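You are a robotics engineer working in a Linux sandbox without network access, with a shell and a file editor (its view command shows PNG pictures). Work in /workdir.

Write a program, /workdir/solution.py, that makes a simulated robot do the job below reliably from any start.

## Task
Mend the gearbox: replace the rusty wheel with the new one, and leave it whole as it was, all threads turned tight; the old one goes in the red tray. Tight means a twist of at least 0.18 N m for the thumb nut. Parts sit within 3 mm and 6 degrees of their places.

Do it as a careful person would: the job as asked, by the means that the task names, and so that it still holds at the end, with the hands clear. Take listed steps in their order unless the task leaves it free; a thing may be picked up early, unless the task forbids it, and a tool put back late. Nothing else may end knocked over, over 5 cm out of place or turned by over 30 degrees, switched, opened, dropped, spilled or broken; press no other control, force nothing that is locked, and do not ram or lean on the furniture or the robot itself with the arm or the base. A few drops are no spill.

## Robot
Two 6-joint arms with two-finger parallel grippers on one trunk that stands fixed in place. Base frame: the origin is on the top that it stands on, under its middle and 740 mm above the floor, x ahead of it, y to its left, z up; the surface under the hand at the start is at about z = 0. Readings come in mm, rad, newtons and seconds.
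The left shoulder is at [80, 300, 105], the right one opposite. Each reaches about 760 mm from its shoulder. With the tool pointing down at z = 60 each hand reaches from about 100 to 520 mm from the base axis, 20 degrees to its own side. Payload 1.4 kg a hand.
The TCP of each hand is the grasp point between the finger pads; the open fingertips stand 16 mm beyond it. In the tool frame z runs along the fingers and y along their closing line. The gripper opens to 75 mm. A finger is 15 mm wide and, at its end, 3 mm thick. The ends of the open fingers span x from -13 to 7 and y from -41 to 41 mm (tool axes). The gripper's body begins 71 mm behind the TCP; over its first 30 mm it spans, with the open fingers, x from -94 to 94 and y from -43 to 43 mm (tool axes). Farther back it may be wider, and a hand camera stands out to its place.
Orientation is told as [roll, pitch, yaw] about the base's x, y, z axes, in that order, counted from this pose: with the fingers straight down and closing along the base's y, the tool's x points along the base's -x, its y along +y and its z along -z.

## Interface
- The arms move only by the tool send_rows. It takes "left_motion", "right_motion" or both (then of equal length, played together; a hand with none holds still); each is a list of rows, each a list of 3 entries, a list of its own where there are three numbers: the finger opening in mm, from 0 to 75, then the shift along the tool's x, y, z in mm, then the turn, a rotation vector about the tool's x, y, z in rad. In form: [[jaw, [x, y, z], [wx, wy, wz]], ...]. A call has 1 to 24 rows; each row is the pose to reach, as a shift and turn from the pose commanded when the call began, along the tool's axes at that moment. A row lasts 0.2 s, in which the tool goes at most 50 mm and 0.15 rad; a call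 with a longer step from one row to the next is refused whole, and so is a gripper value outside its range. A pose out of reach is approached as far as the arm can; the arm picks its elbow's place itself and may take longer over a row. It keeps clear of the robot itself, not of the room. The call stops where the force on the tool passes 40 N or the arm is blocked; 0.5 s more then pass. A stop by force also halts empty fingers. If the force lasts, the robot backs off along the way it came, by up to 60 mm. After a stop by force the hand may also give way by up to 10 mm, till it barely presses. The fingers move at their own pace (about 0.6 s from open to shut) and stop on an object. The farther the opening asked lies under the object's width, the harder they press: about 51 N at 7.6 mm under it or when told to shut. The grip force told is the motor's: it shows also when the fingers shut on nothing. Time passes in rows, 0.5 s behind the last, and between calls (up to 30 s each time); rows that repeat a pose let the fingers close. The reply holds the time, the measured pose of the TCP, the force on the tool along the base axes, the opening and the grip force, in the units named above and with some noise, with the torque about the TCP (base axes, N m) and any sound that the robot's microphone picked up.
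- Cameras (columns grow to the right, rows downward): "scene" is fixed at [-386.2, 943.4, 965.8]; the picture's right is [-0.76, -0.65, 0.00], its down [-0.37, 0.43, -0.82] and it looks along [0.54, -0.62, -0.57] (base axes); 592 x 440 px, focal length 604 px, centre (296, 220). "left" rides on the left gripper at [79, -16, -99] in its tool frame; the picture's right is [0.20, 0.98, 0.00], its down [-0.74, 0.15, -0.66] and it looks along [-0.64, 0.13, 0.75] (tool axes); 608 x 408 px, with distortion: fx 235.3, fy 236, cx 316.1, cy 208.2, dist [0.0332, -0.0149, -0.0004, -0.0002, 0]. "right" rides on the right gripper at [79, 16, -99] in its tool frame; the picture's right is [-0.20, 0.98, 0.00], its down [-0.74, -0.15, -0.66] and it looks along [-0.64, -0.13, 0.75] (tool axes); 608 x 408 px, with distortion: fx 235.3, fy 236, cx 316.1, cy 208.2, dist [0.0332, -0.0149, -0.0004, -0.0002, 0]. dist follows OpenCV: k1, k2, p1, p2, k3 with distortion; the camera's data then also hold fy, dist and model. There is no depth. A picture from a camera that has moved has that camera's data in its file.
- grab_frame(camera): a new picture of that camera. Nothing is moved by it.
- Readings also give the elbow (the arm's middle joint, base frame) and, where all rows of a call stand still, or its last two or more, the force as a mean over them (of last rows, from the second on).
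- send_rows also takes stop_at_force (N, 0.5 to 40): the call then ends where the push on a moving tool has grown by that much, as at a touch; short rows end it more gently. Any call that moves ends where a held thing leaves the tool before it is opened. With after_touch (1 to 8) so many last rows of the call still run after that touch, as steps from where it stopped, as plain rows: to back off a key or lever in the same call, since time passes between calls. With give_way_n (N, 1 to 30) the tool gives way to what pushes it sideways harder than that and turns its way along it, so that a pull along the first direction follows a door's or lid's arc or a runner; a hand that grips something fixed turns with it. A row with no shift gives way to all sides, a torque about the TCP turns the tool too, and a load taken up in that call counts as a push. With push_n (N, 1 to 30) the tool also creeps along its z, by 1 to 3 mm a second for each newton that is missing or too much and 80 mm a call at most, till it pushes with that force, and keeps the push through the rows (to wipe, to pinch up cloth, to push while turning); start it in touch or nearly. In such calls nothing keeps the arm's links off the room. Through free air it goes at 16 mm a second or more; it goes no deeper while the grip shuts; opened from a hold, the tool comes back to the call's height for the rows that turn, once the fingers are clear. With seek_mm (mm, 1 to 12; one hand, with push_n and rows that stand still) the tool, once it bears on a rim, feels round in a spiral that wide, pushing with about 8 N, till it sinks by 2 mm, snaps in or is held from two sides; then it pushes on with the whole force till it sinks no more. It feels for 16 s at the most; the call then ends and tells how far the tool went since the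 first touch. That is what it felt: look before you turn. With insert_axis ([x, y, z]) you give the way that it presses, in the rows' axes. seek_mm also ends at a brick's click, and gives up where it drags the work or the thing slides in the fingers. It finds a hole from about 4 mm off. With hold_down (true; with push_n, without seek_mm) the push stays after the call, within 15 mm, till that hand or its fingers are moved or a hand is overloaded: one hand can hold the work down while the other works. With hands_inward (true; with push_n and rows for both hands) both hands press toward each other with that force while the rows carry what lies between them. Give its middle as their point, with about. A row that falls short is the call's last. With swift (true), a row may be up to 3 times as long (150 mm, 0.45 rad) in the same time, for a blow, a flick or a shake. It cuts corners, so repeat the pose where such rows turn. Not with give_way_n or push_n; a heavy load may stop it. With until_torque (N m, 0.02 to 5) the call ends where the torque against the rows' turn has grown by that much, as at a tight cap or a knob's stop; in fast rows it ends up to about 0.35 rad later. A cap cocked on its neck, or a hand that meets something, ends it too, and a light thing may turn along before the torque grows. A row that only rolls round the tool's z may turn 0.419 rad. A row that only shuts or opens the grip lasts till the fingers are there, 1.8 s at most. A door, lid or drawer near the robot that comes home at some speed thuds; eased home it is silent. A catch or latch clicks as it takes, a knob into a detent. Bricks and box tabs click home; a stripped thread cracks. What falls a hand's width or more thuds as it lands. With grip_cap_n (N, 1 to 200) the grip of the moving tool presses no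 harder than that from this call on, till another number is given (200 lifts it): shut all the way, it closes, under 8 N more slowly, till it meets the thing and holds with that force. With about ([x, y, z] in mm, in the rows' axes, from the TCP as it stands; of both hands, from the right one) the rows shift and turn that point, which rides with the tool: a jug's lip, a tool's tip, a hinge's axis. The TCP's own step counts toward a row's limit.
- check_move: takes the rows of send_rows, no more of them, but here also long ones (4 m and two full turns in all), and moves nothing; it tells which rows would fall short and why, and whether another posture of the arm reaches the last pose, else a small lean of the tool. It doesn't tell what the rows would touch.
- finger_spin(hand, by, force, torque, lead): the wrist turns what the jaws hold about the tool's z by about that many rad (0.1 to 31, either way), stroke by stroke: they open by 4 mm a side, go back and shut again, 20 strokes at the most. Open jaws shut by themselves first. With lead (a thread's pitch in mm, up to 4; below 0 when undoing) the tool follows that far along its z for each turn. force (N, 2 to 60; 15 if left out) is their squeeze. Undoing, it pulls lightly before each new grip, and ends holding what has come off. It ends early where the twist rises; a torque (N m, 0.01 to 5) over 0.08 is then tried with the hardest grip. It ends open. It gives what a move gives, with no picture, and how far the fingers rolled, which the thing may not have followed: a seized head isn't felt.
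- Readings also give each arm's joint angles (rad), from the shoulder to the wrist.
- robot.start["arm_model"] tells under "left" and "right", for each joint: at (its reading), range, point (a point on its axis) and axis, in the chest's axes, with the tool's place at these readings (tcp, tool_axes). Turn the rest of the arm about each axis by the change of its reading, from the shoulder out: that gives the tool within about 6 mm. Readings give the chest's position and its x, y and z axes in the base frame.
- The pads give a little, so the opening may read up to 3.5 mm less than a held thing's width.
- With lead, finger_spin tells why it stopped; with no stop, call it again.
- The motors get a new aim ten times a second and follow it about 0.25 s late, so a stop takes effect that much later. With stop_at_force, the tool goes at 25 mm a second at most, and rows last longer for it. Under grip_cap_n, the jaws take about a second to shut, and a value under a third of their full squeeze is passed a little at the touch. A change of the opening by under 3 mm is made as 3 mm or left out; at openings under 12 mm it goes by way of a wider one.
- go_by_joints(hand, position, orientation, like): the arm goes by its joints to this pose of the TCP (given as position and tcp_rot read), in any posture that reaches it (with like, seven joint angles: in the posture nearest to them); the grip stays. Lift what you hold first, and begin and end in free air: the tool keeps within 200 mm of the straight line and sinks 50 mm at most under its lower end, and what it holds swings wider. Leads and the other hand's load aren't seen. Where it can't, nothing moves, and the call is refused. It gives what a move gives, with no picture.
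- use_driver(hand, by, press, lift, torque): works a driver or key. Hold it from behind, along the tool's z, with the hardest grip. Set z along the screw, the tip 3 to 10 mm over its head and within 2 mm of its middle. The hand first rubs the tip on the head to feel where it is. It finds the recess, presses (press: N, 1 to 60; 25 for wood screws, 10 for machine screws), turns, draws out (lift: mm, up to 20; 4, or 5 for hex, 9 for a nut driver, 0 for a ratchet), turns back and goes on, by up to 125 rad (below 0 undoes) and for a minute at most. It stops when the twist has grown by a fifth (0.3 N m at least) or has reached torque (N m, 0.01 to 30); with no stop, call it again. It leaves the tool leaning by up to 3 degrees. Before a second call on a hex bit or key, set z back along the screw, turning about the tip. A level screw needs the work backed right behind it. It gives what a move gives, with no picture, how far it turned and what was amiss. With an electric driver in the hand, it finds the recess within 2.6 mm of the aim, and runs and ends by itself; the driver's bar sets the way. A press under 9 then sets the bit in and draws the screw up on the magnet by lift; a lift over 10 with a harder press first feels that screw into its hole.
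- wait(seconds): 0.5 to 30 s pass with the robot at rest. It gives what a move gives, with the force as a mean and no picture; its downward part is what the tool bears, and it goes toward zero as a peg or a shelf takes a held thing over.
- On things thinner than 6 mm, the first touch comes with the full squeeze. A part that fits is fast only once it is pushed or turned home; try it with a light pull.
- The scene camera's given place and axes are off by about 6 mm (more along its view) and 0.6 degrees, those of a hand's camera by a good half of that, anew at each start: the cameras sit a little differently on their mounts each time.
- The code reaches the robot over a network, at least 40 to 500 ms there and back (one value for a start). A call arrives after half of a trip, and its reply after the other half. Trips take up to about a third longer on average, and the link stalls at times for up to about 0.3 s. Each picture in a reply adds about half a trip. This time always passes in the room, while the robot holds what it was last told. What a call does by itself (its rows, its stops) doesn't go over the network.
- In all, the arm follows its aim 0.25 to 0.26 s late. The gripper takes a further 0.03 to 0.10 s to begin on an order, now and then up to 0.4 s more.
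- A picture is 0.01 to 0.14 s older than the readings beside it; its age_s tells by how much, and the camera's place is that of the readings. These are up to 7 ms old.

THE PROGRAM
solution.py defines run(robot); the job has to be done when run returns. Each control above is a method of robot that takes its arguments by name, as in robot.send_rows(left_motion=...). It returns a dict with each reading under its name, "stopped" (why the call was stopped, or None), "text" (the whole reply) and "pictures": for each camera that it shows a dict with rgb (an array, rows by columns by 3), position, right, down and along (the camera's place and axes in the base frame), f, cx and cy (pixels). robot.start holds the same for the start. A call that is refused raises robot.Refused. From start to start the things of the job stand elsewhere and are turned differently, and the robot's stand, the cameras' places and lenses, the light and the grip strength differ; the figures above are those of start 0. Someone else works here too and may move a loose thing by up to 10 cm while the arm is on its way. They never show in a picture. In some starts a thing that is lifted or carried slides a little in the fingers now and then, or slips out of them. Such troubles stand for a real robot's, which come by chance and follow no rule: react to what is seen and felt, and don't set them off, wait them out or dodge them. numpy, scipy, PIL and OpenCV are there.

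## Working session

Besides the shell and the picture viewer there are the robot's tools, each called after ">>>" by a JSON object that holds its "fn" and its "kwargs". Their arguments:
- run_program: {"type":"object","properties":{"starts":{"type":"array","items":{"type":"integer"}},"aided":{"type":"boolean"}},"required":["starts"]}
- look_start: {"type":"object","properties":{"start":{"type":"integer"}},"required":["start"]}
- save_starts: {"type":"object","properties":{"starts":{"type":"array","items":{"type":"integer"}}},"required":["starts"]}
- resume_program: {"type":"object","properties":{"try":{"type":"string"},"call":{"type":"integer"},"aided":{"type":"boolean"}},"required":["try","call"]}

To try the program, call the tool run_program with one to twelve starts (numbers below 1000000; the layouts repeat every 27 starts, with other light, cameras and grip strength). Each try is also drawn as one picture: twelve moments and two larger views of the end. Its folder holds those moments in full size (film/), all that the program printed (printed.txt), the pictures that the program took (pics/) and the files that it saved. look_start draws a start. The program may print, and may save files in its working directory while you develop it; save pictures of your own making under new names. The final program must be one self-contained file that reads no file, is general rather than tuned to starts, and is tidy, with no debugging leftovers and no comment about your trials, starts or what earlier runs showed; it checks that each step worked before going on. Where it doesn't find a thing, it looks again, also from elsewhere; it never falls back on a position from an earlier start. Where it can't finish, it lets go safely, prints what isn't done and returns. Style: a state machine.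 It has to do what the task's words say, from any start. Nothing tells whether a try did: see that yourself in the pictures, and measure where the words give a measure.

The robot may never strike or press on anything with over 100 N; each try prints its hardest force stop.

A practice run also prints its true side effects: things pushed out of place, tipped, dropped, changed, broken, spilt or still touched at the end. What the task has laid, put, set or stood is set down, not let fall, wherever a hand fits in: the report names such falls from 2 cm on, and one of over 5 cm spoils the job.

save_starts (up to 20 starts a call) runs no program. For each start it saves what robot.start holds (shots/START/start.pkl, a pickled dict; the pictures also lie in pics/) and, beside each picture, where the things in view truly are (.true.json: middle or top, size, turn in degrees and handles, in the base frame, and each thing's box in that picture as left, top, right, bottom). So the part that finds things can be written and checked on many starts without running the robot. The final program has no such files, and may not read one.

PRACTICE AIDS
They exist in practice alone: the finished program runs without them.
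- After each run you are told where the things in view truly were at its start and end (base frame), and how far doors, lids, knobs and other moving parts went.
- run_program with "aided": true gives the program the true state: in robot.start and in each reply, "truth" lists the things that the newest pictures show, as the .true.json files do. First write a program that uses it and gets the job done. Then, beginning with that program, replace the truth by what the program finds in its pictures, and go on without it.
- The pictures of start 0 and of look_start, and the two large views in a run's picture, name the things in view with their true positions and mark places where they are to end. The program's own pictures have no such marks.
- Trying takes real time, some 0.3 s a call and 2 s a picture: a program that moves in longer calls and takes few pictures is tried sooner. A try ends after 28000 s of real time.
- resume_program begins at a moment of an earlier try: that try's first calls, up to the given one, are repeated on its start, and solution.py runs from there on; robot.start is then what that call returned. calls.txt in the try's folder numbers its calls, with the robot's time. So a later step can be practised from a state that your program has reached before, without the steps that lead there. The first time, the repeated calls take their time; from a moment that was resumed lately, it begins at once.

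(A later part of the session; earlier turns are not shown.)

>>> {"fn": "run_program", "kwargs": {"starts": [58,59,63,65,67,68,72,73,75,77,81,82], "aided": true}}

```text
start 58: the program ran to its end; ended at 1425 s after 888 calls; force stops 0; side effects: none; picture: runs/020_start58/film.png
truly, at the start (base frame, mm): gearbox housing middle [284.0, 46.0, 29.0], turned -111.0 degrees; new wheel middle [433.0, 267.0, 17.0], turned -7.0 degrees; gear cover middle [241.0, 62.0, 53.0], turned -111.0 degrees; thumb nut middle [275.0, 129.0, 55.0], turned -111.0 degrees; crank middle [288.0, 21.0, 76.0], turned -96.0 degrees; rusty wheel middle [256.0, 79.0, 45.0], turned -111.0 degrees; scrap top [396.0, -238.0, 4.0], turned -97.0 degrees; red tray middle [396.0, -238.0, 16.0], turned -97.0 degrees; green parts tray middle [357.0, 387.0, 6.0], turned -87.0 degrees; opener leaflet middle [595.0, 402.0, 133.0], turned -91.0 degrees; yellow t-shirt middle [568.0, 67.0, 38.0], its own corners (two of the hem, then the upper outer ends) [[653.0, 56.0, 2.0], [563.0, 40.0, 2.0], [550.0, 167.0, 1.0], [625.0, -8.0, 2.0]], the middle of its top edge [479.0, 127.0, 1.0], 17% lying open
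truly, at the end (base frame, mm): gearbox housing middle [284.0, 46.0, 29.0], turned -111.0 degrees; new wheel middle [257.0, 79.0, 45.0], turned -51.0 degrees; gear cover middle [241.0, 62.0, 53.0], turned -111.0 degrees; thumb nut middle [275.0, 128.0, 55.0], turned -91.0 degrees; thumb nut middle [223.0, -10.0, 55.0], turned -156.0 degrees; crank middle [288.0, 19.0, 75.0], turned -97.0 degrees; rusty wheel middle [394.0, -241.0, 21.0], turned -119.0 degrees; scrap top [396.0, -238.0, 4.0], turned -97.0 degrees; green parts tray middle [357.0, 387.0, 6.0], turned -87.0 degrees; red tray middle [396.0, -238.0, 16.0], turned -97.0 degrees; opener leaflet middle [595.0, 402.0, 133.0], turned -91.0 degrees
[585] Trouble with 'look the work over': the left hand was stopped on its way.
[662] Trouble with 'look the work over': the rusty wheel is nowhere to be seen.
[737] Trouble with 'look the work over': the rusty wheel is nowhere to be seen.
[812] Trouble with 'look the work over': the rusty wheel is nowhere to be seen.
[887] Trouble with 'look the work over': the rusty wheel is nowhere to be seen.
[888] Not done: look the work over.
[888] END 1424.5

start 59: the program ran to its end; ended at 1670 s after 866 calls; force stops 0; side effects: none; picture: runs/020_start59/film.png
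truly, at the start (base frame, mm): gearbox housing middle [282.0, -30.0, 29.0], turned -137.0 degrees; new wheel middle [382.0, 333.0, 17.0], turned -54.0 degrees; gear cover middle [251.0, 4.0, 53.0], turned -137.0 degrees; thumb nut middle [311.0, 48.0, 55.0], turned -137.0 degrees; thumb nut middle [202.0, -52.0, 55.0], turned -137.0 degrees; crank middle [274.0, -54.0, 76.0], turned -122.0 degrees; rusty wheel middle [272.0, 12.0, 45.0], turned -137.0 degrees; scrap top [369.0, -352.0, 4.0], turned -69.0 degrees; red tray middle [369.0, -352.0, 16.0], turned -69.0 degrees; green parts tray middle [355.0, 238.0, 6.0], turned -91.0 degrees; opener leaflet middle [582.0, 325.0, 133.0], turned -89.0 degrees; yellow t-shirt middle [568.0, -33.0, 38.0], its own corners (two of the hem, then the upper outer ends) [[653.0, -44.0, 2.0], [563.0, -60.0, 2.0], [550.0, 67.0, 1.0], [625.0, -108.0, 2.0]], the middle of its top edge [479.0, 27.0, 1.0], 17% lying open
truly, at the end (base frame, mm): gearbox housing middle [282.0, -30.0, 29.0], turned -137.0 degrees; new wheel middle [272.0, 12.0, 45.0], turned -107.0 degrees; gear cover middle [251.0, 4.0, 53.0], turned -138.0 degrees; thumb nut middle [311.0, 48.0, 55.0], turned -105.0 degrees; thumb nut middle [202.0, -52.0, 55.0], turned 48.0 degrees; crank middle [275.0, -54.0, 75.0], turned -121.0 degrees; rusty wheel middle [371.0, -347.0, 21.0], turned -148.0 degrees; scrap top [369.0, -352.0, 4.0], turned -69.0 degrees; red tray middle [369.0, -352.0, 16.0], turned -69.0 degrees; green parts tray middle [355.0, 238.0, 6.0], turned -91.0 degrees; opener leaflet middle [582.0, 325.0, 133.0], turned -89.0 degrees
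[563] Trouble with 'look the work over': the left hand was stopped on its way.
[640] Trouble with 'look the work over': the rusty wheel is nowhere to be seen.
[715] Trouble with 'look the work over': the rusty wheel is nowhere to be seen.
[790] Trouble with 'look the work over': the rusty wheel is nowhere to be seen.
[865] Trouble with 'look the work over': the rusty wheel is nowhere to be seen.
[866] Not done: look the work over.
[866] END 1670.3

start 63: the program ran to its end; ended at 1667 s after 979 calls; force stops 0; side effects: none; picture: runs/020_start63/film.png
truly, at the start (base frame, mm): gearbox housing middle [191.0, -30.0, 29.0], turned -86.0 degrees; new wheel middle [157.0, 158.0, 17.0], turned 66.0 degrees; gear cover middle [145.0, -33.0, 53.0], turned -86.0 degrees; thumb nut middle [149.0, 41.0, 55.0], turned -86.0 degrees; thumb nut middle [158.0, -106.0, 55.0], turned -86.0 degrees; crank middle [204.0, -51.0, 76.0], turned -71.0 degrees; rusty wheel middle [152.0, -11.0, 45.0], turned -86.0 degrees; scrap top [358.0, -297.0, 4.0], turned -106.0 degrees; red tray middle [358.0, -297.0, 16.0], turned -106.0 degrees; opener leaflet middle [534.0, 337.0, 133.0], turned -99.0 degrees; green parts tray middle [298.0, 232.0, 6.0], turned -63.0 degrees; yellow t-shirt middle [518.0, -33.0, 38.0], its own corners (two of the hem, then the upper outer ends) [[603.0, -44.0, 2.0], [513.0, -60.0, 2.0], [500.0, 67.0, 1.0], [575.0, -108.0, 2.0]], the middle of its top edge [429.0, 27.0, 1.0], 17% lying open
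truly, at the end (base frame, mm): gearbox housing middle [191.0, -30.0, 29.0], turned -86.0 degrees; new wheel middle [152.0, -11.0, 45.0], turned 94.0 degrees; gear cover middle [146.0, -33.0, 53.0], turned -86.0 degrees; thumb nut middle [149.0, 41.0, 55.0], turned -130.0 degrees; thumb nut middle [158.0, -106.0, 55.0], turned -22.0 degrees; crank middle [206.0, -52.0, 75.0], turned -72.0 degrees; rusty wheel middle [356.0, -292.0, 21.0], turned -119.0 degrees; scrap top [358.0, -297.0, 4.0], turned -106.0 degrees; red tray middle [358.0, -297.0, 16.0], turned -106.0 degrees; green parts tray middle [298.0, 232.0, 6.0], turned -63.0 degrees; opener leaflet middle [534.0, 337.0, 133.0], turned -99.0 degrees; yellow t-shirt middle [518.0, -33.0, 38.0], its own corners (two of the hem, then the upper outer ends) [[603.0, -44.0, 2.0], [513.0, -60.0, 2.0], [500.0, 67.0, 1.0], [575.0, -108.0, 2.0]], the middle of its top edge [429.0, 27.0, 1.0], 17% lying open
[544] Trouble with 'put the crank back': the crank doesn't sit in its place.
[663] Trouble with 'look the work over': the rusty wheel is nowhere to be seen.
[741] Trouble with 'look the work over': the rusty wheel is nowhere to be seen.
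[819] Trouble with 'look the work over': the rusty wheel is nowhere to be seen.
[897] Trouble with 'look the work over': the rusty wheel is nowhere to be seen.
[978] Trouble with 'look the work over': the rusty wheel is nowhere to be seen.
[979] Not done: look the work over.
[979] END 1667.2

start 65: the program ran to its end; ended at 1619 s after 910 calls; force stops 0; side effects: none; picture: runs/020_start65/film.png
truly, at the start (base frame, mm): gearbox housing middle [323.0, -159.0, 29.0], turned -77.0 degrees; new wheel middle [223.0, 231.0, 17.0], turned -99.0 degrees; gear cover middle [278.0, -169.0, 53.0], turned -77.0 degrees; thumb nut middle [269.0, -96.0, 55.0], turned -77.0 degrees; thumb nut middle [303.0, -240.0, 55.0], turned -77.0 degrees; crank middle [340.0, -177.0, 76.0], turned -62.0 degrees; rusty wheel middle [281.0, -147.0, 45.0], turned -77.0 degrees; scrap top [415.0, -430.0, 4.0], turned -52.0 degrees; red tray middle [415.0, -430.0, 16.0], turned -52.0 degrees; opener leaflet middle [613.0, 239.0, 133.0], turned -90.0 degrees; green parts tray middle [397.0, 98.0, 6.0], turned -89.0 degrees; yellow t-shirt middle [568.0, -133.0, 38.0], its own corners (two of the hem, then the upper outer ends) [[653.0, -144.0, 2.0], [563.0, -160.0, 2.0], [550.0, -33.0, 1.0], [625.0, -208.0, 2.0]], the middle of its top edge [479.0, -73.0, 1.0], 17% lying open
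truly, at the end (base frame, mm): gearbox housing middle [323.0, -159.0, 29.0], turned -77.0 degrees; brass gear middle [291.0, -188.0, 46.0], turned -61.0 degrees; new wheel middle [281.0, -147.0, 45.0], turned -47.0 degrees; gear cover middle [279.0, -169.0, 53.0], turned -76.0 degrees; thumb nut middle [269.0, -96.0, 55.0], turned -51.0 degrees; thumb nut middle [303.0, -240.0, 55.0], turned 114.0 degrees; crank middle [341.0, -176.0, 75.0], turned -60.0 degrees; rusty wheel middle [413.0, -435.0, 21.0], turned -121.0 degrees; scrap top [415.0, -430.0, 4.0], turned -52.0 degrees; red tray middle [415.0, -430.0, 16.0], turned -52.0 degrees; green parts tray middle [397.0, 98.0, 6.0], turned -89.0 degrees; opener leaflet middle [613.0, 239.0, 133.0], turned -90.0 degrees; yellow t-shirt middle [568.0, -133.0, 38.0], its own corners (two of the hem, then the upper outer ends) [[653.0, -144.0, 2.0], [563.0, -160.0, 2.0], [550.0, -33.0, 1.0], [625.0, -208.0, 2.0]], the middle of its top edge [479.0, -73.0, 1.0], 17% lying open
[641] Trouble with 'look the work over': the rusty wheel is nowhere to be seen.
[711] Trouble with 'look the work over': the rusty wheel is nowhere to be seen.
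[777] Trouble with 'look the work over': the rusty wheel is nowhere to be seen.
[843] Trouble with 'look the work over': the rusty wheel is nowhere to be seen.
[909] Trouble with 'look the work over': the rusty wheel is nowhere to be seen.
[910] Not done: look the work over.
[910] END 1619.3

start 67: the program ran to its end; ended at 1159 s after 785 calls; force stops 0; side effects: none; picture: runs/020_start67/film.png
truly, at the start (base frame, mm): gearbox housing middle [304.0, -162.0, 29.0], turned -104.0 degrees; new wheel middle [437.0, 33.0, 17.0], turned 91.0 degrees; gear cover middle [260.0, -151.0, 53.0], turned -104.0 degrees; thumb nut middle [286.0, -81.0, 55.0], turned -104.0 degrees; thumb nut middle [250.0, -225.0, 55.0], turned -104.0 degrees; crank middle [311.0, -186.0, 76.0], turned -89.0 degrees; rusty wheel middle [273.0, -132.0, 45.0], turned -104.0 degrees; scrap top [400.0, -442.0, 4.0], turned -74.0 degrees; red tray middle [400.0, -442.0, 16.0], turned -74.0 degrees; green parts tray middle [397.0, 142.0, 6.0], turned -85.0 degrees; opener leaflet middle [601.0, 212.0, 133.0], turned -88.0 degrees; yellow t-shirt middle [568.0, -133.0, 38.0], its own corners (two of the hem, then the upper outer ends) [[653.0, -144.0, 2.0], [563.0, -160.0, 2.0], [550.0, -33.0, 1.0], [625.0, -208.0, 2.0]], the middle of its top edge [479.0, -73.0, 1.0], 17% lying open
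truly, at the end (base frame, mm): gearbox housing middle [304.0, -162.0, 29.0], turned -104.0 degrees; brass gear middle [262.0, -174.0, 46.0], turned -89.0 degrees; new wheel middle [273.0, -133.0, 45.0], turned 167.0 degrees; gear cover middle [259.0, -152.0, 53.0], turned -104.0 degrees; thumb nut middle [286.0, -81.0, 55.0], turned 8.0 degrees; thumb nut middle [250.0, -225.0, 62.0], turned -100.0 degrees; crank middle [141.0, 39.0, 19.0], turned 62.0 degrees; rusty wheel middle [401.0, -443.0, 21.0], turned -148.0 degrees; scrap top [400.0, -442.0, 4.0], turned -74.0 degrees; red tray middle [400.0, -442.0, 16.0], turned -74.0 degrees; green parts tray middle [397.0, 142.0, 6.0], turned -85.0 degrees; yellow t-shirt middle [567.0, -133.0, 38.0], its own corners (two of the hem, then the upper outer ends) [[653.0, -144.0, 2.0], [563.0, -161.0, 2.0], [550.0, -33.0, 1.0], [625.0, -208.0, 2.0]], the middle of its top edge [479.0, -73.0, 1.0], 17% lying open; opener leaflet middle [601.0, 212.0, 133.0], turned -88.0 degrees
[589] Trouble with 'turn the thumb nuts on tight': the thumb nut doesn't go on.
[657] Trouble with 'turn the thumb nuts on tight': the thumb nut has slipped out.
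[710] Trouble with 'turn the thumb nuts on tight': the left hand was stopped on its way.
[781] Trouble with 'turn the thumb nuts on tight': the right hand was stopped on its way.
[782] Trouble with 'turn the thumb nuts on tight': the right hand was stopped on its way.
[785] Not done: turn the thumb nuts on tight; put the crank back; look the work over.
[785] END 1159.0

start 68: the program ran to its end; ended at 470 s after 201 calls; force stops 0; side effects: none; picture: runs/020_start68/film.png
truly, at the start (base frame, mm): gearbox housing middle [329.0, 12.0, 29.0], turned -90.0 degrees; new wheel middle [214.0, 344.0, 17.0], turned 120.0 degrees; gear cover middle [283.0, 13.0, 53.0], turned -90.0 degrees; thumb nut middle [292.0, 86.0, 55.0], turned -90.0 degrees; thumb nut middle [291.0, -62.0, 55.0], turned -90.0 degrees; crank middle [341.0, -10.0, 76.0], turned -75.0 degrees; rusty wheel middle [292.0, 34.0, 45.0], turned -90.0 degrees; scrap top [428.0, -235.0, 4.0], turned -68.0 degrees; green parts tray middle [356.0, 241.0, 6.0], turned -102.0 degrees; red tray middle [428.0, -235.0, 16.0], turned -68.0 degrees; opener leaflet middle [582.0, 307.0, 133.0], turned -88.0 degrees; yellow t-shirt middle [568.0, -33.0, 38.0], its own corners (two of the hem, then the upper outer ends) [[653.0, -44.0, 2.0], [563.0, -60.0, 2.0], [550.0, 67.0, 1.0], [625.0, -108.0, 2.0]], the middle of its top edge [479.0, 27.0, 1.0], 17% lying open
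truly, at the end (base frame, mm): gearbox housing middle [329.0, 12.0, 29.0], turned -90.0 degrees; new wheel middle [214.0, 344.0, 17.0], turned 120.0 degrees; gear cover middle [283.0, 13.0, 53.0], turned -90.0 degrees; thumb nut middle [292.0, 86.0, 55.0], turned -90.0 degrees; thumb nut middle [291.0, -62.0, 55.0], turned -90.0 degrees; crank middle [341.0, -10.0, 76.0], turned -75.0 degrees; rusty wheel middle [292.0, 34.0, 45.0], turned -90.0 degrees; scrap top [428.0, -235.0, 4.0], turned -68.0 degrees; green parts tray middle [356.0, 241.0, 6.0], turned -102.0 degrees; red tray middle [428.0, -235.0, 16.0], turned -68.0 degrees; opener leaflet middle [582.0, 307.0, 133.0], turned -88.0 degrees; yellow t-shirt middle [568.0, -33.0, 38.0], its own corners (two of the hem, then the upper outer ends) [[653.0, -44.0, 2.0], [563.0, -60.0, 2.0], [550.0, 67.0, 1.0], [625.0, -108.0, 2.0]], the middle of its top edge [479.0, 27.0, 1.0], 17% lying open
5, in retire
    self.travel(hand, goal)
    ~~~~~~~~~~~^^^^^^^^^^^^
  File "solution.py", line 1826, in w
    try: r=f(self,*a,**k)
           ~^^^^^^^^^^^^^
  File "solution.py", line 1128, in travel
    self.retire(other)
    ~~~~~~~~~~~^^^^^^^
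  File "solution.py", line 1145, in retire
    self.travel(hand, goal)
    ~~~~~~~~~~~^^^^^^^^^^^^
  File "solution.py", line 1826, in w
    try: r=f(self,*a,**k)
           ~^^^^^^^^^^^^^
  File "solution.py", line 1128, in travel
    self.retire(other)
    ~~~~~~~~~~~^^^^^^^
  File "solution.py", line 1145, in retire
    self.travel(hand, goal)
    ~~~~~~~~~~~^^^^^^^^^^^^
  File "solution.py", line 1826, in w
    try: r=f(self,*a,**k)
           ~^^^^^^^^^^^^^
  File "solution.py", line 1128, in travel
    self.retire(other)
    ~~~~~~~~~~~^^^^^^^
  File "solution.py", line 1144, in retire
    if norm(gap(hand.pose(), goal)[:3]) > 25:
                ~~~~~~~~~^^
  File "solution.py", line 645, in pose
    return self.chain.pose(self.read_joints() + self.offsets)
                           ~~~~~~~~~~~~~~~~^^
  File "solution.py", line 642, in read_joints
    return q + 0.7 * np.linalg.solve(J, gap(T, self.read_pose()))
                                        ~~~^^^^^^^^^^^^^^^^^^^^^
  File "solution.py", line 66, in gap
    return np.r_[B[:3, 3] - A[:3, 3], rotvec(B[:3, :3] @ A[:3, :3].T)]
                                      ~~~~~~^^^^^^^^^^^^^^^^^^^^^^^^^
  File "solution.py", line 26, in rotvec
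    return Rotation.from_matrix(R).as_rotvec()
           ~~~~~~~~~~~~~~~~~~~~^^^
  File "scipy/spatial/transform/_rotation.pyx", line 1151, in scipy.spatial.transform._rotation.Rotation.from_matrix
    if not (np.all(np.isfinite(atol)) and np.all(np.isfinite(rtol))):
            ~~~~~~^^^^^^^^^^^^^^^^^^^
    return _wrapreduction_any_all(a, np.logical_and, 'all', axis, out,
                                  keepdims=keepdims, where=where)
    return reduction(axis=axis, out=out, **passkwargs)
RecursionError: maximum recursion depth exceeded

[201] END 469.4

start 72: the program ran to its end; ended at 1814 s after 885 calls; force stops 0; side effects: none; picture: runs/020_start72/film.png
truly, at the start (base frame, mm): gearbox housing middle [234.0, 66.0, 29.0], turned -53.0 degrees; new wheel middle [343.0, 475.0, 17.0], turned -31.0 degrees; gear cover middle [198.0, 39.0, 53.0], turned -53.0 degrees; thumb nut middle [159.0, 102.0, 55.0], turned -53.0 degrees; thumb nut middle [249.0, -15.0, 55.0], turned -53.0 degrees; crank middle [257.0, 56.0, 76.0], turned -38.0 degrees; rusty wheel middle [191.0, 60.0, 45.0], turned -53.0 degrees; scrap top [368.0, -231.0, 4.0], turned -113.0 degrees; red tray middle [368.0, -231.0, 16.0], turned -113.0 degrees; green parts tray middle [295.0, 338.0, 6.0], turned -113.0 degrees; opener leaflet middle [526.0, 434.0, 133.0], turned -91.0 degrees; yellow t-shirt middle [518.0, 67.0, 38.0], its own corners (two of the hem, then the upper outer ends) [[603.0, 56.0, 2.0], [513.0, 40.0, 2.0], [500.0, 167.0, 1.0], [575.0, -8.0, 2.0]], the middle of its top edge [429.0, 127.0, 1.0], 17% lying open
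truly, at the end (base frame, mm): gearbox housing middle [234.0, 66.0, 29.0], turned -52.0 degrees; rusty wheel middle [367.0, -231.0, 21.0], turned -90.0 degrees; scrap top [368.0, -231.0, 4.0], turned -113.0 degrees; green parts tray middle [295.0, 338.0, 6.0], turned -113.0 degrees; red tray middle [368.0, -231.0, 16.0], turned -113.0 degrees; opener leaflet middle [526.0, 434.0, 133.0], turned -91.0 degrees; yellow t-shirt middle [518.0, 67.0, 38.0], its own corners (two of the hem, then the upper outer ends) [[603.0, 56.0, 2.0], [513.0, 40.0, 2.0], [500.0, 167.0, 1.0], [575.0, -8.0, 2.0]], the middle of its top edge [429.0, 127.0, 1.0], 17% lying open
[584] Trouble with 'look the work over': the rusty wheel is nowhere to be seen.
[659] Trouble with 'look the work over': the rusty wheel is nowhere to be seen.
[734] Trouble with 'look the work over': the rusty wheel is nowhere to be seen.
[809] Trouble with 'look the work over': the rusty wheel is nowhere to be seen.
[884] Trouble with 'look the work over': the rusty wheel is nowhere to be seen.
[885] Not done: look the work over.
[885] END 1813.4

start 73: the program ran to its end; ended at 605 s after 374 calls; force stops 0; side effects: oh worn is still touched; picture: runs/020_start73/film.png
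truly, at the start (base frame, mm): gearbox housing middle [261.0, -49.0, 29.0], turned -86.0 degrees; new wheel middle [175.0, 210.0, 17.0], turned -98.0 degrees; gear cover middle [216.0, -52.0, 53.0], turned -86.0 degrees; thumb nut middle [219.0, 22.0, 55.0], turned -86.0 degrees; thumb nut middle [229.0, -126.0, 55.0], turned -86.0 degrees; crank middle [275.0, -71.0, 76.0], turned -71.0 degrees; rusty wheel middle [223.0, -31.0, 45.0], turned -86.0 degrees; scrap top [278.0, -348.0, 4.0], turned -115.0 degrees; opener leaflet middle [536.0, 317.0, 133.0], turned -96.0 degrees; green parts tray middle [294.0, 290.0, 6.0], turned -94.0 degrees; red tray middle [278.0, -348.0, 16.0], turned -115.0 degrees; yellow t-shirt middle [518.0, -33.0, 38.0], its own corners (two of the hem, then the upper outer ends) [[603.0, -44.0, 2.0], [513.0, -60.0, 2.0], [500.0, 67.0, 1.0], [575.0, -108.0, 2.0]], the middle of its top edge [429.0, 27.0, 1.0], 17% lying open
truly, at the end (base frame, mm): gearbox housing middle [261.0, -49.0, 29.0], turned -86.0 degrees; brass gear middle [225.0, -73.0, 46.0], turned -71.0 degrees; new wheel middle [175.0, 210.0, 17.0], turned -98.0 degrees; gear cover middle [202.0, 147.0, 12.0], turned -179.0 degrees; thumb nut middle [336.0, 127.0, 9.0], turned -158.0 degrees; thumb nut middle [345.0, -155.0, 9.0], turned -13.0 degrees; crank middle [401.0, -212.0, 19.0], turned -58.0 degrees; rusty wheel middle [288.0, -218.0, 17.0], turned -100.0 degrees; scrap top [277.0, -347.0, 4.0], turned -115.0 degrees; red tray middle [277.0, -347.0, 16.0], turned -115.0 degrees; green parts tray middle [294.0, 290.0, 6.0], turned -94.0 degrees; yellow t-shirt middle [518.0, -33.0, 38.0], its own corners (two of the hem, then the upper outer ends) [[603.0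, -44.0, 2.0], [513.0, -60.0, 2.0], [500.0, 67.0, 1.0], [575.0, -108.0, 2.0]], the middle of its top edge [429.0, 27.0, 1.0], 17% lying open; opener leaflet middle [536.0, 317.0, 133.0], turned -96.0 degrees
[250] Trouble with 'put the rusty wheel in the red tray': the rusty wheel is not in the tray.
[269] Trouble with 'put the rusty wheel in the red tray': the rusty wheel is not in the tray.
[293] Trouble with 'put the rusty wheel in the red tray': the rusty wheel is not in the tray.
[317] Trouble with 'put the rusty wheel in the red tray': the rusty wheel is not in the tray.
[341] Trouble with 'put the rusty wheel in the red tray': the rusty wheel is not in the tray.
[374] The right hand is not clear: there is no room for the rusty wheel.
[374] Not done: put the rusty wheel in the red tray; put in the new wheel; put the cover back; turn the thumb nuts on tight; put the crank back; look the work over.
[374] END 605.2

start 75: the program ran to its end; ended at 1385 s after 746 calls; force stops 0; side effects: none; picture: runs/020_start75/film.png
truly, at the start (base frame, mm): gearbox housing middle [278.0, 37.0, 29.0], turned -94.0 degrees; new wheel middle [234.0, 393.0, 17.0], turned -92.0 degrees; gear cover middle [233.0, 40.0, 53.0], turned -94.0 degrees; thumb nut middle [246.0, 113.0, 55.0], turned -94.0 degrees; thumb nut middle [236.0, -35.0, 55.0], turned -94.0 degrees; crank middle [289.0, 14.0, 76.0], turned -79.0 degrees; rusty wheel middle [242.0, 60.0, 45.0], turned -94.0 degrees; scrap top [389.0, -195.0, 4.0], turned -71.0 degrees; green parts tray middle [355.0, 365.0, 6.0], turned -66.0 degrees; red tray middle [389.0, -195.0, 16.0], turned -71.0 degrees; opener leaflet middle [602.0, 418.0, 133.0], turned -93.0 degrees; yellow t-shirt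 middle [568.0, 67.0, 38.0], its own corners (two of the hem, then the upper outer ends) [[653.0, 56.0, 2.0], [563.0, 40.0, 2.0], [550.0, 167.0, 1.0], [625.0, -8.0, 2.0]], the middle of its top edge [479.0, 127.0, 1.0], 17% lying open
truly, at the end (base frame, mm): gearbox housing middle [278.0, 37.0, 29.0], turned -94.0 degrees; brass gear middle [239.0, 18.0, 46.0], turned -78.0 degrees; new wheel middle [242.0, 60.0, 45.0], turned -152.0 degrees; gear cover middle [233.0, 39.0, 53.0], turned -94.0 degrees; thumb nut middle [245.0, 113.0, 62.0], turned -119.0 degrees; thumb nut middle [247.0, -174.0, 9.0], turned -31.0 degrees; crank middle [348.0, -376.0, 19.0], turned -103.0 degrees; rusty wheel middle [384.0, -190.0, 21.0], turned -88.0 degrees; scrap top [389.0, -195.0, 4.0], turned -71.0 degrees; green parts tray middle [355.0, 365.0, 6.0], turned -66.0 degrees; red tray middle [389.0, -195.0, 16.0], turned -71.0 degrees; opener leaflet middle [602.0, 418.0, 133.0], turned -93.0 degrees
[124] Trouble with 'take off the thumb nuts': send_rows was refused: row 5 steps farther than a row can; nothing moved.
[388] Trouble with 'turn the thumb nuts on tight': the thumb nut has slipped out.
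[485] Trouble with 'turn the thumb nuts on tight': the thumb nut is nowhere to be seen.
[573] Trouble with 'turn the thumb nuts on tight': the thumb nut is nowhere to be seen.
[656] Trouble with 'turn the thumb nuts on tight': the thumb nut is nowhere to be seen.
[744] Trouble with 'turn the thumb nuts on tight': the thumb nut is nowhere to be seen.
[745] Not done: turn the thumb nuts on tight; put the crank back; look the work over.
[745] END 1385.1

start 77: the program ran to its end; ended at 1579 s after 905 calls; force stops 0; side effects: none; picture: runs/020_start77/film.png
truly, at the start (base frame, mm): gearbox housing middle [222.0, -105.0, 29.0], turned -85.0 degrees; new wheel middle [281.0, 171.0, 25.0], turned -173.0 degrees; gear cover middle [177.0, -109.0, 53.0], turned -85.0 degrees; thumb nut middle [178.0, -34.0, 55.0], turned -85.0 degrees; thumb nut middle [192.0, -182.0, 55.0], turned -85.0 degrees; crank middle [237.0, -126.0, 76.0], turned -70.0 degrees; rusty wheel middle [183.0, -87.0, 45.0], turned -85.0 degrees; scrap top [330.0, -398.0, 4.0], turned -66.0 degrees; red tray middle [330.0, -398.0, 16.0], turned -66.0 degrees; opener leaflet middle [545.0, 194.0, 133.0], turned -90.0 degrees; yellow t-shirt middle [517.0, -133.0, 38.0], its own corners (two of the hem, then the upper outer ends) [[603.0, -144.0, 2.0], [513.0, -161.0, 2.0], [500.0, -33.0, 1.0], [575.0, -208.0, 2.0]], the middle of its top edge [429.0, -73.0, 1.0], 17% lying open; green parts tray middle [295.0, 134.0, 6.0], turned -97.0 degrees
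truly, at the end (base frame, mm): gearbox housing middle [223.0, -105.0, 29.0], turned -85.0 degrees; new wheel middle [183.0, -87.0, 45.0], turned -175.0 degrees; gear cover middle [177.0, -109.0, 53.0], turned -84.0 degrees; thumb nut middle [178.0, -35.0, 55.0], turned 12.0 degrees; thumb nut middle [192.0, -182.0, 55.0], turned -143.0 degrees; crank middle [238.0, -124.0, 75.0], turned -68.0 degrees; rusty wheel middle [332.0, -394.0, 21.0], turned -149.0 degrees; scrap top [330.0, -398.0, 4.0], turned -66.0 degrees; red tray middle [330.0, -398.0, 16.0], turned -66.0 degrees; green parts tray middle [295.0, 134.0, 6.0], turned -97.0 degrees; yellow t-shirt middle [517.0, -133.0, 38.0], its own corners (two of the hem, then the upper outer ends) [[603.0, -144.0, 2.0], [513.0, -161.0, 2.0], [500.0, -33.0, 1.0], [575.0, -208.0, 2.0]], the middle of its top edge [429.0, -73.0, 1.0], 17% lying open; opener leaflet middle [545.0, 194.0, 133.0], turned -90.0 degrees
[604] Trouble with 'look the work over': the rusty wheel is nowhere to be seen.
[681] Trouble with 'look the work over': the rusty wheel is nowhere to be seen.
[754] Trouble with 'look the work over': the rusty wheel is nowhere to be seen.
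[831] Trouble with 'look the work over': the rusty wheel is nowhere to be seen.
[904] Trouble with 'look the work over': the rusty wheel is nowhere to be seen.
[905] Not done: look the work over.
[905] END 1579.0

start 81: the program ran to its end; ended at 1524 s after 824 calls; force stops 0; side effects: none; picture: runs/020_start81/film.png
truly, at the start (base frame, mm): gearbox housing middle [251.0, -32.0, 29.0], turned -91.0 degrees; new wheel middle [442.0, 218.0, 17.0], turned 31.0 degrees; gear cover middle [205.0, -31.0, 53.0], turned -91.0 degrees; thumb nut middle [215.0, 43.0, 55.0], turned -91.0 degrees; thumb nut middle [212.0, -105.0, 55.0], turned -91.0 degrees; crank middle [263.0, -54.0, 76.0], turned -76.0 degrees; rusty wheel middle [214.0, -10.0, 45.0], turned -91.0 degrees; scrap top [333.0, -290.0, 4.0], turned -62.0 degrees; red tray middle [333.0, -290.0, 16.0], turned -62.0 degrees; green parts tray middle [340.0, 260.0, 6.0], turned -90.0 degrees; opener leaflet middle [599.0, 339.0, 133.0], turned -91.0 degrees; yellow t-shirt middle [568.0, -33.0, 38.0], its own corners (two of the hem, then the upper outer ends) [[653.0, -44.0, 2.0], [563.0, -60.0, 2.0], [550.0, 67.0, 1.0], [625.0, -108.0, 2.0]], the middle of its top edge [479.0, 27.0, 1.0], 17% lying open
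truly, at the end (base frame, mm): gearbox housing middle [251.0, -32.0, 29.0], turned -91.0 degrees; brass gear middle [213.0, -52.0, 46.0], turned -77.0 degrees; new wheel middle [214.0, -10.0, 45.0], turned 0.0 degrees; gear cover middle [205.0, -31.0, 53.0], turned -91.0 degrees; thumb nut middle [215.0, 43.0, 55.0], turned -25.0 degrees; thumb nut middle [212.0, -105.0, 62.0], turned -94.0 degrees; crank middle [405.0, 115.0, 19.0], turned -76.0 degrees; rusty wheel middle [327.0, -302.0, 21.0], turned -121.0 degrees; scrap top [333.0, -290.0, 4.0], turned -62.0 degrees; red tray middle [333.0, -290.0, 16.0], turned -62.0 degrees; green parts tray middle [340.0, 260.0, 6.0], turned -90.0 degrees; opener leaflet middle [599.0, 339.0, 133.0], turned -91.0 degrees
[452] Trouble with 'turn the thumb nuts on tight': the thumb nut has slipped out.
[534] Trouble with 'turn the thumb nuts on tight': the thumb nut is nowhere to be seen.
[625] Trouble with 'turn the thumb nuts on tight': the thumb nut is nowhere to be seen.
[721] Trouble with 'turn the thumb nuts on tight': the thumb nut is nowhere to be seen.
[822] Trouble with 'turn the thumb nuts on tight': the thumb nut is nowhere to be seen.
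[824] Not done: turn the thumb nuts on tight; put the crank back; look the work over.
[824] END 1523.8

start 82: the program ran to its end; ended at 1572 s after 892 calls; force stops 0; side effects: none; picture: runs/020_start82/film.png
truly, at the start (base frame, mm): gearbox housing middle [236.0, 12.0, 29.0], turned -99.0 degrees; new wheel middle [312.0, 289.0, 27.0], turned 37.0 degrees; gear cover middle [191.0, 20.0, 53.0], turned -99.0 degrees; thumb nut middle [211.0, 91.0, 55.0], turned -99.0 degrees; thumb nut middle [188.0, -55.0, 55.0], turned -99.0 degrees; crank middle [245.0, -11.0, 76.0], turned -84.0 degrees; rusty wheel middle [203.0, 39.0, 45.0], turned -99.0 degrees; scrap top [379.0, -348.0, 4.0], turned -66.0 degrees; green parts tray middle [342.0, 300.0, 6.0], turned -70.0 degrees; red tray middle [379.0, -348.0, 16.0], turned -66.0 degrees; opener leaflet middle [581.0, 321.0, 133.0], turned -100.0 degrees; yellow t-shirt middle [568.0, -33.0, 38.0], its own corners (two of the hem, then the upper outer ends) [[653.0, -44.0, 2.0], [563.0, -60.0, 2.0], [550.0, 67.0, 1.0], [625.0, -108.0, 2.0]], the middle of its top edge [479.0, 27.0, 1.0], 17% lying open
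truly, at the end (base frame, mm): gearbox housing middle [237.0, 12.0, 29.0], turned -99.0 degrees; brass gear middle [196.0, -3.0, 46.0], turned -84.0 degrees; new wheel middle [203.0, 39.0, 45.0], turned -9.0 degrees; gear cover middle [192.0, 20.0, 53.0], turned -99.0 degrees; thumb nut middle [211.0, 91.0, 55.0], turned 35.0 degrees; thumb nut middle [188.0, -55.0, 55.0], turned -51.0 degrees; crank middle [246.0, -11.0, 75.0], turned -83.0 degrees; rusty wheel middle [377.0, -351.0, 21.0], turned -122.0 degrees; scrap top [379.0, -348.0, 4.0], turned -66.0 degrees; green parts tray middle [342.0, 300.0, 6.0], turned -70.0 degrees; red tray middle [379.0, -348.0, 16.0], turned -66.0 degrees; opener leaflet middle [581.0, 321.0, 133.0], turned -100.0 degrees
[590] Trouble with 'look the work over': the left hand was stopped on its way.
[667] Trouble with 'look the work over': the rusty wheel is nowhere to be seen.
[742] Trouble with 'look the work over': the rusty wheel is nowhere to be seen.
[817] Trouble with 'look the work over': the rusty wheel is nowhere to be seen.
[891] Trouble with 'look the work over': the rusty wheel is nowhere to be seen.
[892] Not done: look the work over.
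[892] END 1572.2
```

```bash
cd /workdir; for s in 75 81 67; do echo "== $s"; grep -B9 -m1 "slipped out" runs/020_start$s/log.txt | cut -c1-230; done; grep -B12 -m1 "doesn't go on" runs/020_start67/log.txt | grep -v find_box | cut -c1-230
```

```text
== 75
[375 547s]   < find_box . = (<232.6,34.6,-0.0 y-95.7 t0.3>, 0.47) 
[378 549s]   < fit_held thumb nut . = 0.51 grip at [ 0.71  0.32 -0.16] axis [-0.06 -0.  ] yaw -106.3
[378 549s]   < find_box . = (<231.7,34.9,-0.0 y-95.8 t0.1>, 0.48) 
[378 549s]   < line_up thumb nut <-74.0,0.0,46.2 y-30.0 t0.0> 60.50 = None l p=[240.  108.4  79.3] hd=-0.34 tilt=0.05 lead=[ 1.3 -1.9  1.2] F=[0.2, -0.4, -0.6] Mz=-0.03 jaw=28.1 under=59.9
[382 558s]   < wiggle 2.40 0.06 = True l p=[241.3 107.8  76.7] hd=-0.35 tilt=0.07 lead=[ 0.  -1.3 -7.5] F=[-0.3, -0.8, 4.9] Mz=0.03 jaw=28.1
[384 564s]   < wiggle 3.20 0.06 = True l p=[240.4 107.   76.5] hd=-0.35 tilt=0.06 lead=[ 0.8 -0.6 -7.1] F=[-0.3, 1.0, 5.3] Mz=-0.02 jaw=28.1
[386 571s]   < wiggle 4.00 0.06 = True l p=[239.4 108.9  72.8] hd=-0.34 tilt=0.06 lead=[ 1.9 -2.4 -3.9] F=[0.5, -1.3, 2.9] Mz=-0.01 jaw=27.9
[387 572s]   < sink thumb nut 54.20 6.00 = True l p=[239.5 109.   72.7] hd=-0.34 tilt=0.06 lead=[ 1.8 -2.5 -5.8] F=[0.8, -0.9, 3.9] Mz=0.01 jaw=27.9 under=53.3
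[388 574s]  !! send_rows: stopped in row 6 (left hand): the held thing left the tool; the commanded pose is now the measured one
[388 574s] PRINT Trouble with 'turn the thumb nuts on tight': the thumb nut has slipped out.
== 81
[437 667s]  > insert thumb nut <74.0,0.0,46.2 y150.0 t0.0> 54.20
[438 672s]   < travel right <214.1,-103.8,95.3 y30.0 t0.1> = None r p=[ 215.8 -105.    95.6] hd=0.52 tilt=0.01 lead=[-1.7  1.4 -0.3] F=[-0.4, -2.1, -0.5] Mz=-0.01 jaw=28.9
[439 672s]   < fit_held thumb nut . = 0.50 grip at [-0.76 -0.52 -0.11] axis [-0.  0.] yaw 30.1
[439 672s]   < find_box . = (<214.9,-29.8,-0.3 y-89.9 t0.5>, 0.58) 
[448 679s]   < fit_held thumb nut . = 0.48 grip at [-0.77 -0.4  -0.19] axis [-0.  0.] yaw 30.1
[448 679s]   < find_box . = (<214.6,-29.3,-0.2 y-89.9 t0.1>, 0.58) 
[448 679s]   < line_up thumb nut <74.0,0.0,46.2 y150.0 t0.0> 60.50 = None r p=[ 213.5 -103.6   80.7] hd=0.52 tilt=0.01 lead=[-1.5  0.2  0.1] F=[1.8, 0.7, 0.9] Mz=0.0 jaw=28.9 under=61.4
[451 683s]   < sink thumb nut 54.20 6.00 = True r p=[ 213.4 -104.2   73.9] hd=0.53 tilt=0.01 lead=[-1.3  0.7 -6.5] F=[1.1, 1.8, 5.4] Mz=-0.04 jaw=28.9 under=54.6
[452 686s]  !! send_rows: stopped in row 10 (right hand): the held thing left the tool; the commanded pose is now the measured one
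[452 686s] PRINT Trouble with 'turn the thumb nuts on tight': the thumb nut has slipped out.
== 67
[641 846s]   < find_box . = (<263.7,-164.0,0.2 y-106.6 t0.0>, 0.57) 
[649 852s]   < fit_held thumb nut . = 0.57 grip at [-1.18 -0.1   0.02] axis [-0.15 -0.02] yaw 86.0
[649 852s]   < find_box . = (<262.7,-162.0,0.0 y-106.1 t0.1>, 0.56) 
[652 854s]   < fit_held thumb nut . = 0.57 grip at [-1.19 -0.11  0.03] axis [-0.15 -0.02] yaw 85.9
[652 854s]   < find_box . = (<263.5,-162.8,-0.2 y-106.4 t0.1>, 0.56) 
[652 854s]   < line_up thumb nut <74.0,0.0,46.2 y180.0 t0.0> 60.50 = None r p=[ 241.1 -233.6   79.8] hd=-0.22 tilt=0.15 lead=[-4.3  3.   0.8] F=[0.4, -0.6, -0.6] Mz=0.03 jaw=28.1 under=60.4
[655 862s]   < wiggle 2.40 0.06 = True r p=[ 239.4 -232.7   75.8] hd=-0.22 tilt=0.15 lead=[-2.4  2.2 -3.6] F=[1.2, 1.4, 6.9] Mz=-0.09 jaw=28.1
[656 863s]   < sink thumb nut 54.20 6.00 = True r p=[ 239.4 -233.1   75.4] hd=-0.22 tilt=0.15 lead=[-2.6  2.5 -7.3] F=[-3.5, -2.0, 5.7] Mz=-0.1 jaw=28.1 under=56.1
[657 866s]  !! send_rows: stopped in row 8 (right hand): the held thing left the tool; the commanded pose is now the measured one
[657 866s] PRINT Trouble with 'turn the thumb nuts on tight': the thumb nut has slipped out.
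[578 767s]   < fit_held thumb nut . = 0.56 grip at [-1.05 -0.02  0.16] axis [-0.15 -0.02] yaw 85.9
[579 767s]   < fit_held thumb nut . = 0.57 grip at [-1.05 -0.06  0.13] axis [-0.15 -0.02] yaw 85.9
[580 767s]   < fit_held thumb nut . = 0.56 grip at [-1.06 -0.02  0.15] axis [-0.15 -0.02] yaw 85.9
[580 767s]   < line_up thumb nut <74.0,0.0,46.2 y-150.0 t0.0> 60.50 = None r p=[ 242.2 -233.5   80.8] hd=0.23 tilt=0.12 lead=[-13.8   2.4  -5.7] F=[1.3, -0.2, 4.7] Mz=-0.05 jaw=28.1 under=61.3
[582 775s]   < wiggle 2.40 0.06 = True r p=[ 239.5 -233.4   77.3] hd=0.23 tilt=0.10 lead=[-11.1   2.3  -3.8] F=[-0.1, -1.1, 2.9] Mz=0.01 jaw=28.1
[584 781s]   < wiggle 3.20 0.06 = True r p=[ 239.2 -233.1   76.8] hd=0.23 tilt=0.11 lead=[-11.    2.1  -7.2] F=[-1.4, -1.0, 5.4] Mz=0.02 jaw=28.1
[586 788s]   < wiggle 4.00 0.06 = True r p=[ 239.2 -233.2   76.7] hd=0.22 tilt=0.11 lead=[-10.9   2.2  -7.4] F=[-0.3, 0.0, 5.1] Mz=-0.06 jaw=28.1
[587 789s]   < sink thumb nut 54.20 6.00 = False r p=[ 239.2 -233.1   76.6] hd=0.23 tilt=0.11 lead=[-10.9   2.   -7.4] F=[-1.3, -1.5, 5.3] Mz=-0.03 jaw=28.1 under=57.1
[589 791s]   < draw_up thumb nut 63 = True r p=[ 235.1 -234.6   84. ] hd=0.23 tilt=0.08 lead=[-6.8  3.7  1.3] F=[-0.2, -0.6, -0.5] Mz=-0.03 jaw=28.1 under=64.5
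[589 791s] PRINT Trouble with 'turn the thumb nuts on tight': the thumb nut doesn't go on.
```

```bash
cd /workdir && echo 68; grep -vE "find_box" runs/020_start68/log.txt | cut -c1-200 | sed -n '1,60p' | grep -E "spot|PRINT|!!|>" | cut -c1-130 | head -50; echo 73;  sed -n '/old_wheel_out/,+32p' runs/020_start73/log.txt | head -34 | grep -v find_box| cut -c1-170
```

```text
68
[0 0s] > survey
[2 4s]  < travel right <179.1,-133.4,155.0 y54.4 t0.0> 75.00 = None r p=[ 180.4 -130.7  151.7] hd=0.94 tilt=0.00 lead=[-1.5 -2.7  
[4 10s]  < travel right <245.7,-16.6,150.0 y55.7 t8.6> 75.00 = None r p=[244.6 -18.5 151. ] hd=0.97 tilt=0.15 lead=[ 0.9  1.7 -1. 
[6 15s]  < travel right <209.9,-160.5,155.0 y43.0 t0.0> 75.00 = None r p=[ 210.7 -157.5  154.2] hd=0.75 tilt=0.00 lead=[-0.8 -3.1 
[7 15s]  < spot red tray . = True <417.8,-235.8,0.2 y113.3 t1.0> merit 0.77
[7 15s]  < spot new wheel . = False None merit 0.07
[8 19s]  < travel right <314.7,-248.5,155.0 y11.5 t0.0> 75.00 = None r p=[ 314.6 -248.2  154. ] hd=0.21 tilt=0.00 lead=[-0.  -0.5 
[9 19s]  < spot new wheel . = False None merit 0.07
[10 23s]  < travel right <252.5,-370.5,155.0 y-20.1 t0.0> 75.00 = None r p=[ 254.2 -369.9  156. ] hd=-0.34 tilt=0.01 lead=[-1.8 -0
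[11 23s]  < spot new wheel . = False None merit 0.07
[13 28s]  < travel left <249.5,43.0,150.0 y-52.1 t8.6> 75.00 = None l p=[248.1  46.3 149.6] hd=-0.91 tilt=0.15 lead=[ 1.3 -3.3  0.
[15 33s]  < travel left <264.6,33.1,150.0 y-51.1 t8.6> 75.00 = None l p=[264.2  35.6 150.3] hd=-0.89 tilt=0.15 lead=[ 0.4 -2.6 -0.
[17 36s]  < travel left <209.9,160.1,155.0 y-43.0 t0.0> 75.00 = None l p=[210.7 157.9 154.6] hd=-0.75 tilt=0.00 lead=[-0.9  1.9  0
[18 36s]  < spot new wheel . = False None merit 0.28
[19 40s]  < travel left <314.7,248.1,155.0 y-11.5 t0.0> 75.00 = None l p=[313.5 247.7 154.5] hd=-0.20 tilt=0.00 lead=[1.3 0.5 0.4]
[20 40s]  < spot new wheel . = False None merit 0.32
[21 44s]  < travel left <252.5,370.1,155.0 y20.1 t0.0> 75.00 = None l p=[252.5 369.4 154.6] hd=0.35 tilt=0.00 lead=[-0.   0.6  0.4
[22 44s]  < spot new wheel . = True <228.1,340.1,-2.0 y-2.3 t0.8> merit 0.92
[22 44s]  > locate red tray
[23 48s]   < travel right <357.8,-238.1,150.0 y10.2 t8.6> 75.00 = None r p=[ 355.8 -237.   150.7] hd=0.17 tilt=0.15 lead=[ 2.  -1.
[24 48s]   < spot red tray . = True <416.2,-234.8,-0.5 y112.7 t1.3> merit 0.91
[25 51s]   < travel right <364.7,-265.8,150.0 y39.0 t8.6> 75.00 = None r p=[ 365.3 -265.4  149.9] hd=0.68 tilt=0.15 lead=[-0.6 -0.
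[26 51s]   < spot red tray . = True <415.2,-238.1,1.3 y113.0 t1.8> merit 0.91
[26 51s]  > locate new wheel
[28 59s]   < travel right <173.2,185.1,150.0 y75.3 t31.5> 75.00 = None r p=[174.2 183.1 152.5] hd=1.32 tilt=0.55 lead=[-1.2  2.  -
[29 59s]   < spot new wheel . = False <228.1,340.1,-2.0 y-2.3 t0.8> merit 0.38
[30 62s]   < travel right <173.2,185.1,150.0 y75.3 t31.5> 75.00 = None r p=[174.7 184.  153.1] hd=1.32 tilt=0.55 lead=[-1.6  1.1 -
[31 62s]   < spot new wheel . = False <228.1,340.1,-2.0 y-2.3 t0.8> merit 0.33
[32 65s]   < travel right <126.9,141.3,150.0 y79.6 t31.5> 75.00 = None r p=[128.8 141.9 149.5] hd=1.39 tilt=0.54 lead=[-2.  -0.6  
[33 65s]   < spot new wheel . = False <228.1,340.1,-2.0 y-2.3 t0.8> merit 0.45
[35 74s]   < travel right <255.0,-385.0,150.0 y-22.9 t5.7> = None r p=[ 255.1 -384.6  149.9] hd=-0.39 tilt=0.10 lead=[-0.1 -0.5 -0
[36 76s]   < travel left <236.8,289.9,150.0 y0.0 t8.6> 75.00 = None l p=[235.5 289.5 151.5] hd=-0.00 tilt=0.15 lead=[ 1.2  0.4 -1.
[37 76s]   < spot new wheel . = True <230.1,340.6,-2.2 y-2.7 t0.7> merit 0.99
[39 85s]   < travel right <255.7,178.1,150.0 y103.8 t31.5> 75.00 = None r p=[257.7 177.6 148.8] hd=1.80 tilt=0.55 lead=[-2.1  0.5 
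[40 85s]   < spot new wheel . = True <198.6,357.7,-1.3 y3.2 t0.1> merit 0.67
[42 94s]   < travel right <255.0,-385.0,150.0 y-22.9 t5.7> = None r p=[ 255.5 -383.2  149.8] hd=-0.39 tilt=0.10 lead=[-0.6 -1.9  0
[43 98s]   < travel left <176.8,455.8,150.0 y53.8 t0.0> 75.00 = None l p=[175.3 455.1 150. ] hd=0.94 tilt=0.00 lead=[ 1.3  0.6 -0.
[44 98s]   < spot new wheel . = False <198.6,357.7,-1.3 y3.2 t0.1> merit 0.27
[45 101s]   < travel left <250.9,412.5,150.0 y33.1 t8.6> 75.00 = None l p=[248.8 413.6 150. ] hd=0.58 tilt=0.14 lead=[ 2.1 -1.  -0
[46 101s]   < spot new wheel . = False <198.6,357.7,-1.3 y3.2 t0.1> merit 0.27
[47 105s]   < travel left <356.8,289.9,150.0 y0.0 t8.6> 75.00 = None l p=[353.  292.7 149.5] hd=-0.00 tilt=0.15 lead=[ 3.8 -2.6  0
[48 105s]   < spot new wheel . = False <198.6,357.7,-1.3 y3.2 t0.1> merit 0.39
[49 110s]   < travel left <173.5,141.8,150.0 y-53.7 t0.0> 75.00 = None l p=[173.7 143.9 148.3] hd=-0.94 tilt=0.00 lead=[-0.1 -2.2 
[50 110s]   < spot new wheel . = False <198.6,357.7,-1.3 y3.2 t0.1> merit 0.34
[51 115s]   < travel left <245.7,331.1,150.0 y-45.8 t8.6> 75.00 = None l p=[247.  331.8 150.3] hd=-0.80 tilt=0.15 lead=[-1.3 -0.9 
[52 115s]   < spot new wheel . = True <229.4,340.2,-0.9 y-2.5 t0.3> merit 0.82
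[54 124s]   < travel right <130.9,208.6,150.0 y58.0 t31.5> 75.00 = None r p=[132.6 207.3 151.5] hd=1.01 tilt=0.55 lead=[-1.9  1.2 
[55 124s]   < spot new wheel . = True <348.8,94.9,-3.1 y4.4 t0.1> merit 0.70
[56 128s]   < travel right <237.9,175.9,150.0 y98.2 t31.5> 75.00 = None r p=[237.1 175.5 151.4] hd=1.71 tilt=0.55 lead=[ 0.9  0.3 
[57 128s]   < spot new wheel . = False <348.8,94.9,-3.1 y4.4 t0.1> merit 0.41
73
[220 392s] > old_wheel_out
[220 392s]  > locate red tray
[220 392s]  > locate rusty wheel
[220 392s]  > pick rusty wheel .
[220 392s]   > locate rusty wheel
[220 392s]   < choose_grip rusty wheel . (0.00, 0.19, -0.19, 0.38, 0.55) = (right, <0.0,0.0,34.0 y105.0 t0.0>) 
[221 397s]   < travel left <255.0,385.0,150.0 y22.9 t5.7> = None l p=[254.5 384.4 149.8] hd=0.39 tilt=0.10 lead=[0.5 0.7 0.2] F=[-0.9, -1.4, -0.6] Mz=-0.01 jaw=32.0
[222 402s]   < travel right <225.8,-35.2,107.0 y17.2 t0.0> 35 = None r p=[226.9 -37.1 107.8] hd=0.30 tilt=0.00 lead=[-1.1  2.1 -0.8] F=[-0.3, -2.7, -1.7] Mz=-0.01 jaw=35.
[230 408s]   < close_in right rusty wheel <0.0,0.0,34.0 y105.0 t0.0> = True r p=[226.9 -34.8  61.8] hd=0.30 tilt=0.00 lead=[-0.8  0.8 -2.8] F=[-0.5, -1.6, 0.3] Mz=0.02 ja
[231 410s]   < squeeze right rusty wheel = None r p=[226.9 -34.9  61.4] hd=0.30 tilt=0.00 lead=[-0.8  0.9 -2.5] F=[-1.9, -1.8, -0.2] Mz=0.0 jaw=20.1
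[232 410s]   < fit_held rusty wheel . = 0.67 grip at [ 0.24 -0.3  -0.58] axis [0. 0.] yaw -104.5
[234 414s]   < draw_up rusty wheel 49 = True r p=[226.7 -35.5  82.6] hd=0.30 tilt=0.02 lead=[-0.5  1.5  6. ] F=[0.2, 0.1, -3.6] Mz=0.0 jaw=20.1 under=49.2
[235 418s]  < travel right <268.5,-355.0,89.4 y-15.5 t0.3> = None r p=[ 268.6 -356.4   89.1] hd=-0.27 tilt=0.01 lead=[-0.1  1.3  0.3] F=[-1.9, 1.1, -2.9] Mz=0.01 jaw=19.7
[236 418s]  < fit_held rusty wheel . = 0.22 grip at [ 0.24 -0.3  -0.58] axis [0. 0.] yaw -104.5 SLID
[236 418s]  < spot red tray . = True <268.5,-359.8,-0.7 y63.3 t1.5> merit 0.84
[238 422s]  < set_down rusty wheel <268.2,-355.2,4.0 y-120.0 t0.0> = False 
[238 422s]  > locate red tray
[238 422s]  > locate rusty wheel
[239 424s]  < travel right <268.8,-359.6,89.4 y-15.5 t0.3> = None r p=[ 268.5 -358.7   86.4] hd=-0.27 tilt=0.01 lead=[ 0.4 -0.8  3.1] F=[0.0, 0.6, -3.0] Mz=-0.06 jaw=19.7
[240 424s]  < fit_held rusty wheel . = 0.28 grip at [ 0.24 -0.3  -0.58] axis [0. 0.] yaw -104.5 SLID
[240 424s]  < spot red tray . = True <268.5,-360.1,-0.4 y63.4 t1.7> merit 0.88
[242 427s]  < set_down rusty wheel <268.5,-359.8,4.0 y-120.0 t0.0> = False 
[242 427s]  > locate red tray
[242 427s]  > locate rusty wheel
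[243 429s]  < travel right <268.8,-359.8,89.4 y-15.5 t0.3> = None r p=[ 269.5 -359.8   85.1] hd=-0.27 tilt=0.01 lead=[-0.7 -0.1  4.3] F=[-0.2, 1.0, -2.7] Mz=-0.01 jaw=19.
[244 429s]  < fit_held rusty wheel . = 0.26 grip at [ 0.24 -0.3  -0.58] axis [0. 0.] yaw -104.5 SLID
[244 429s]  < spot red tray . = True <268.5,-360.0,-0.2 y63.2 t1.8> merit 0.86
[246 433s]  < set_down rusty wheel <268.5,-360.1,4.0 y-120.0 t0.0> = False 
[246 433s]  > locate red tray
[246 433s]  > locate rusty wheel
[250 439s] > old_wheel_out
```

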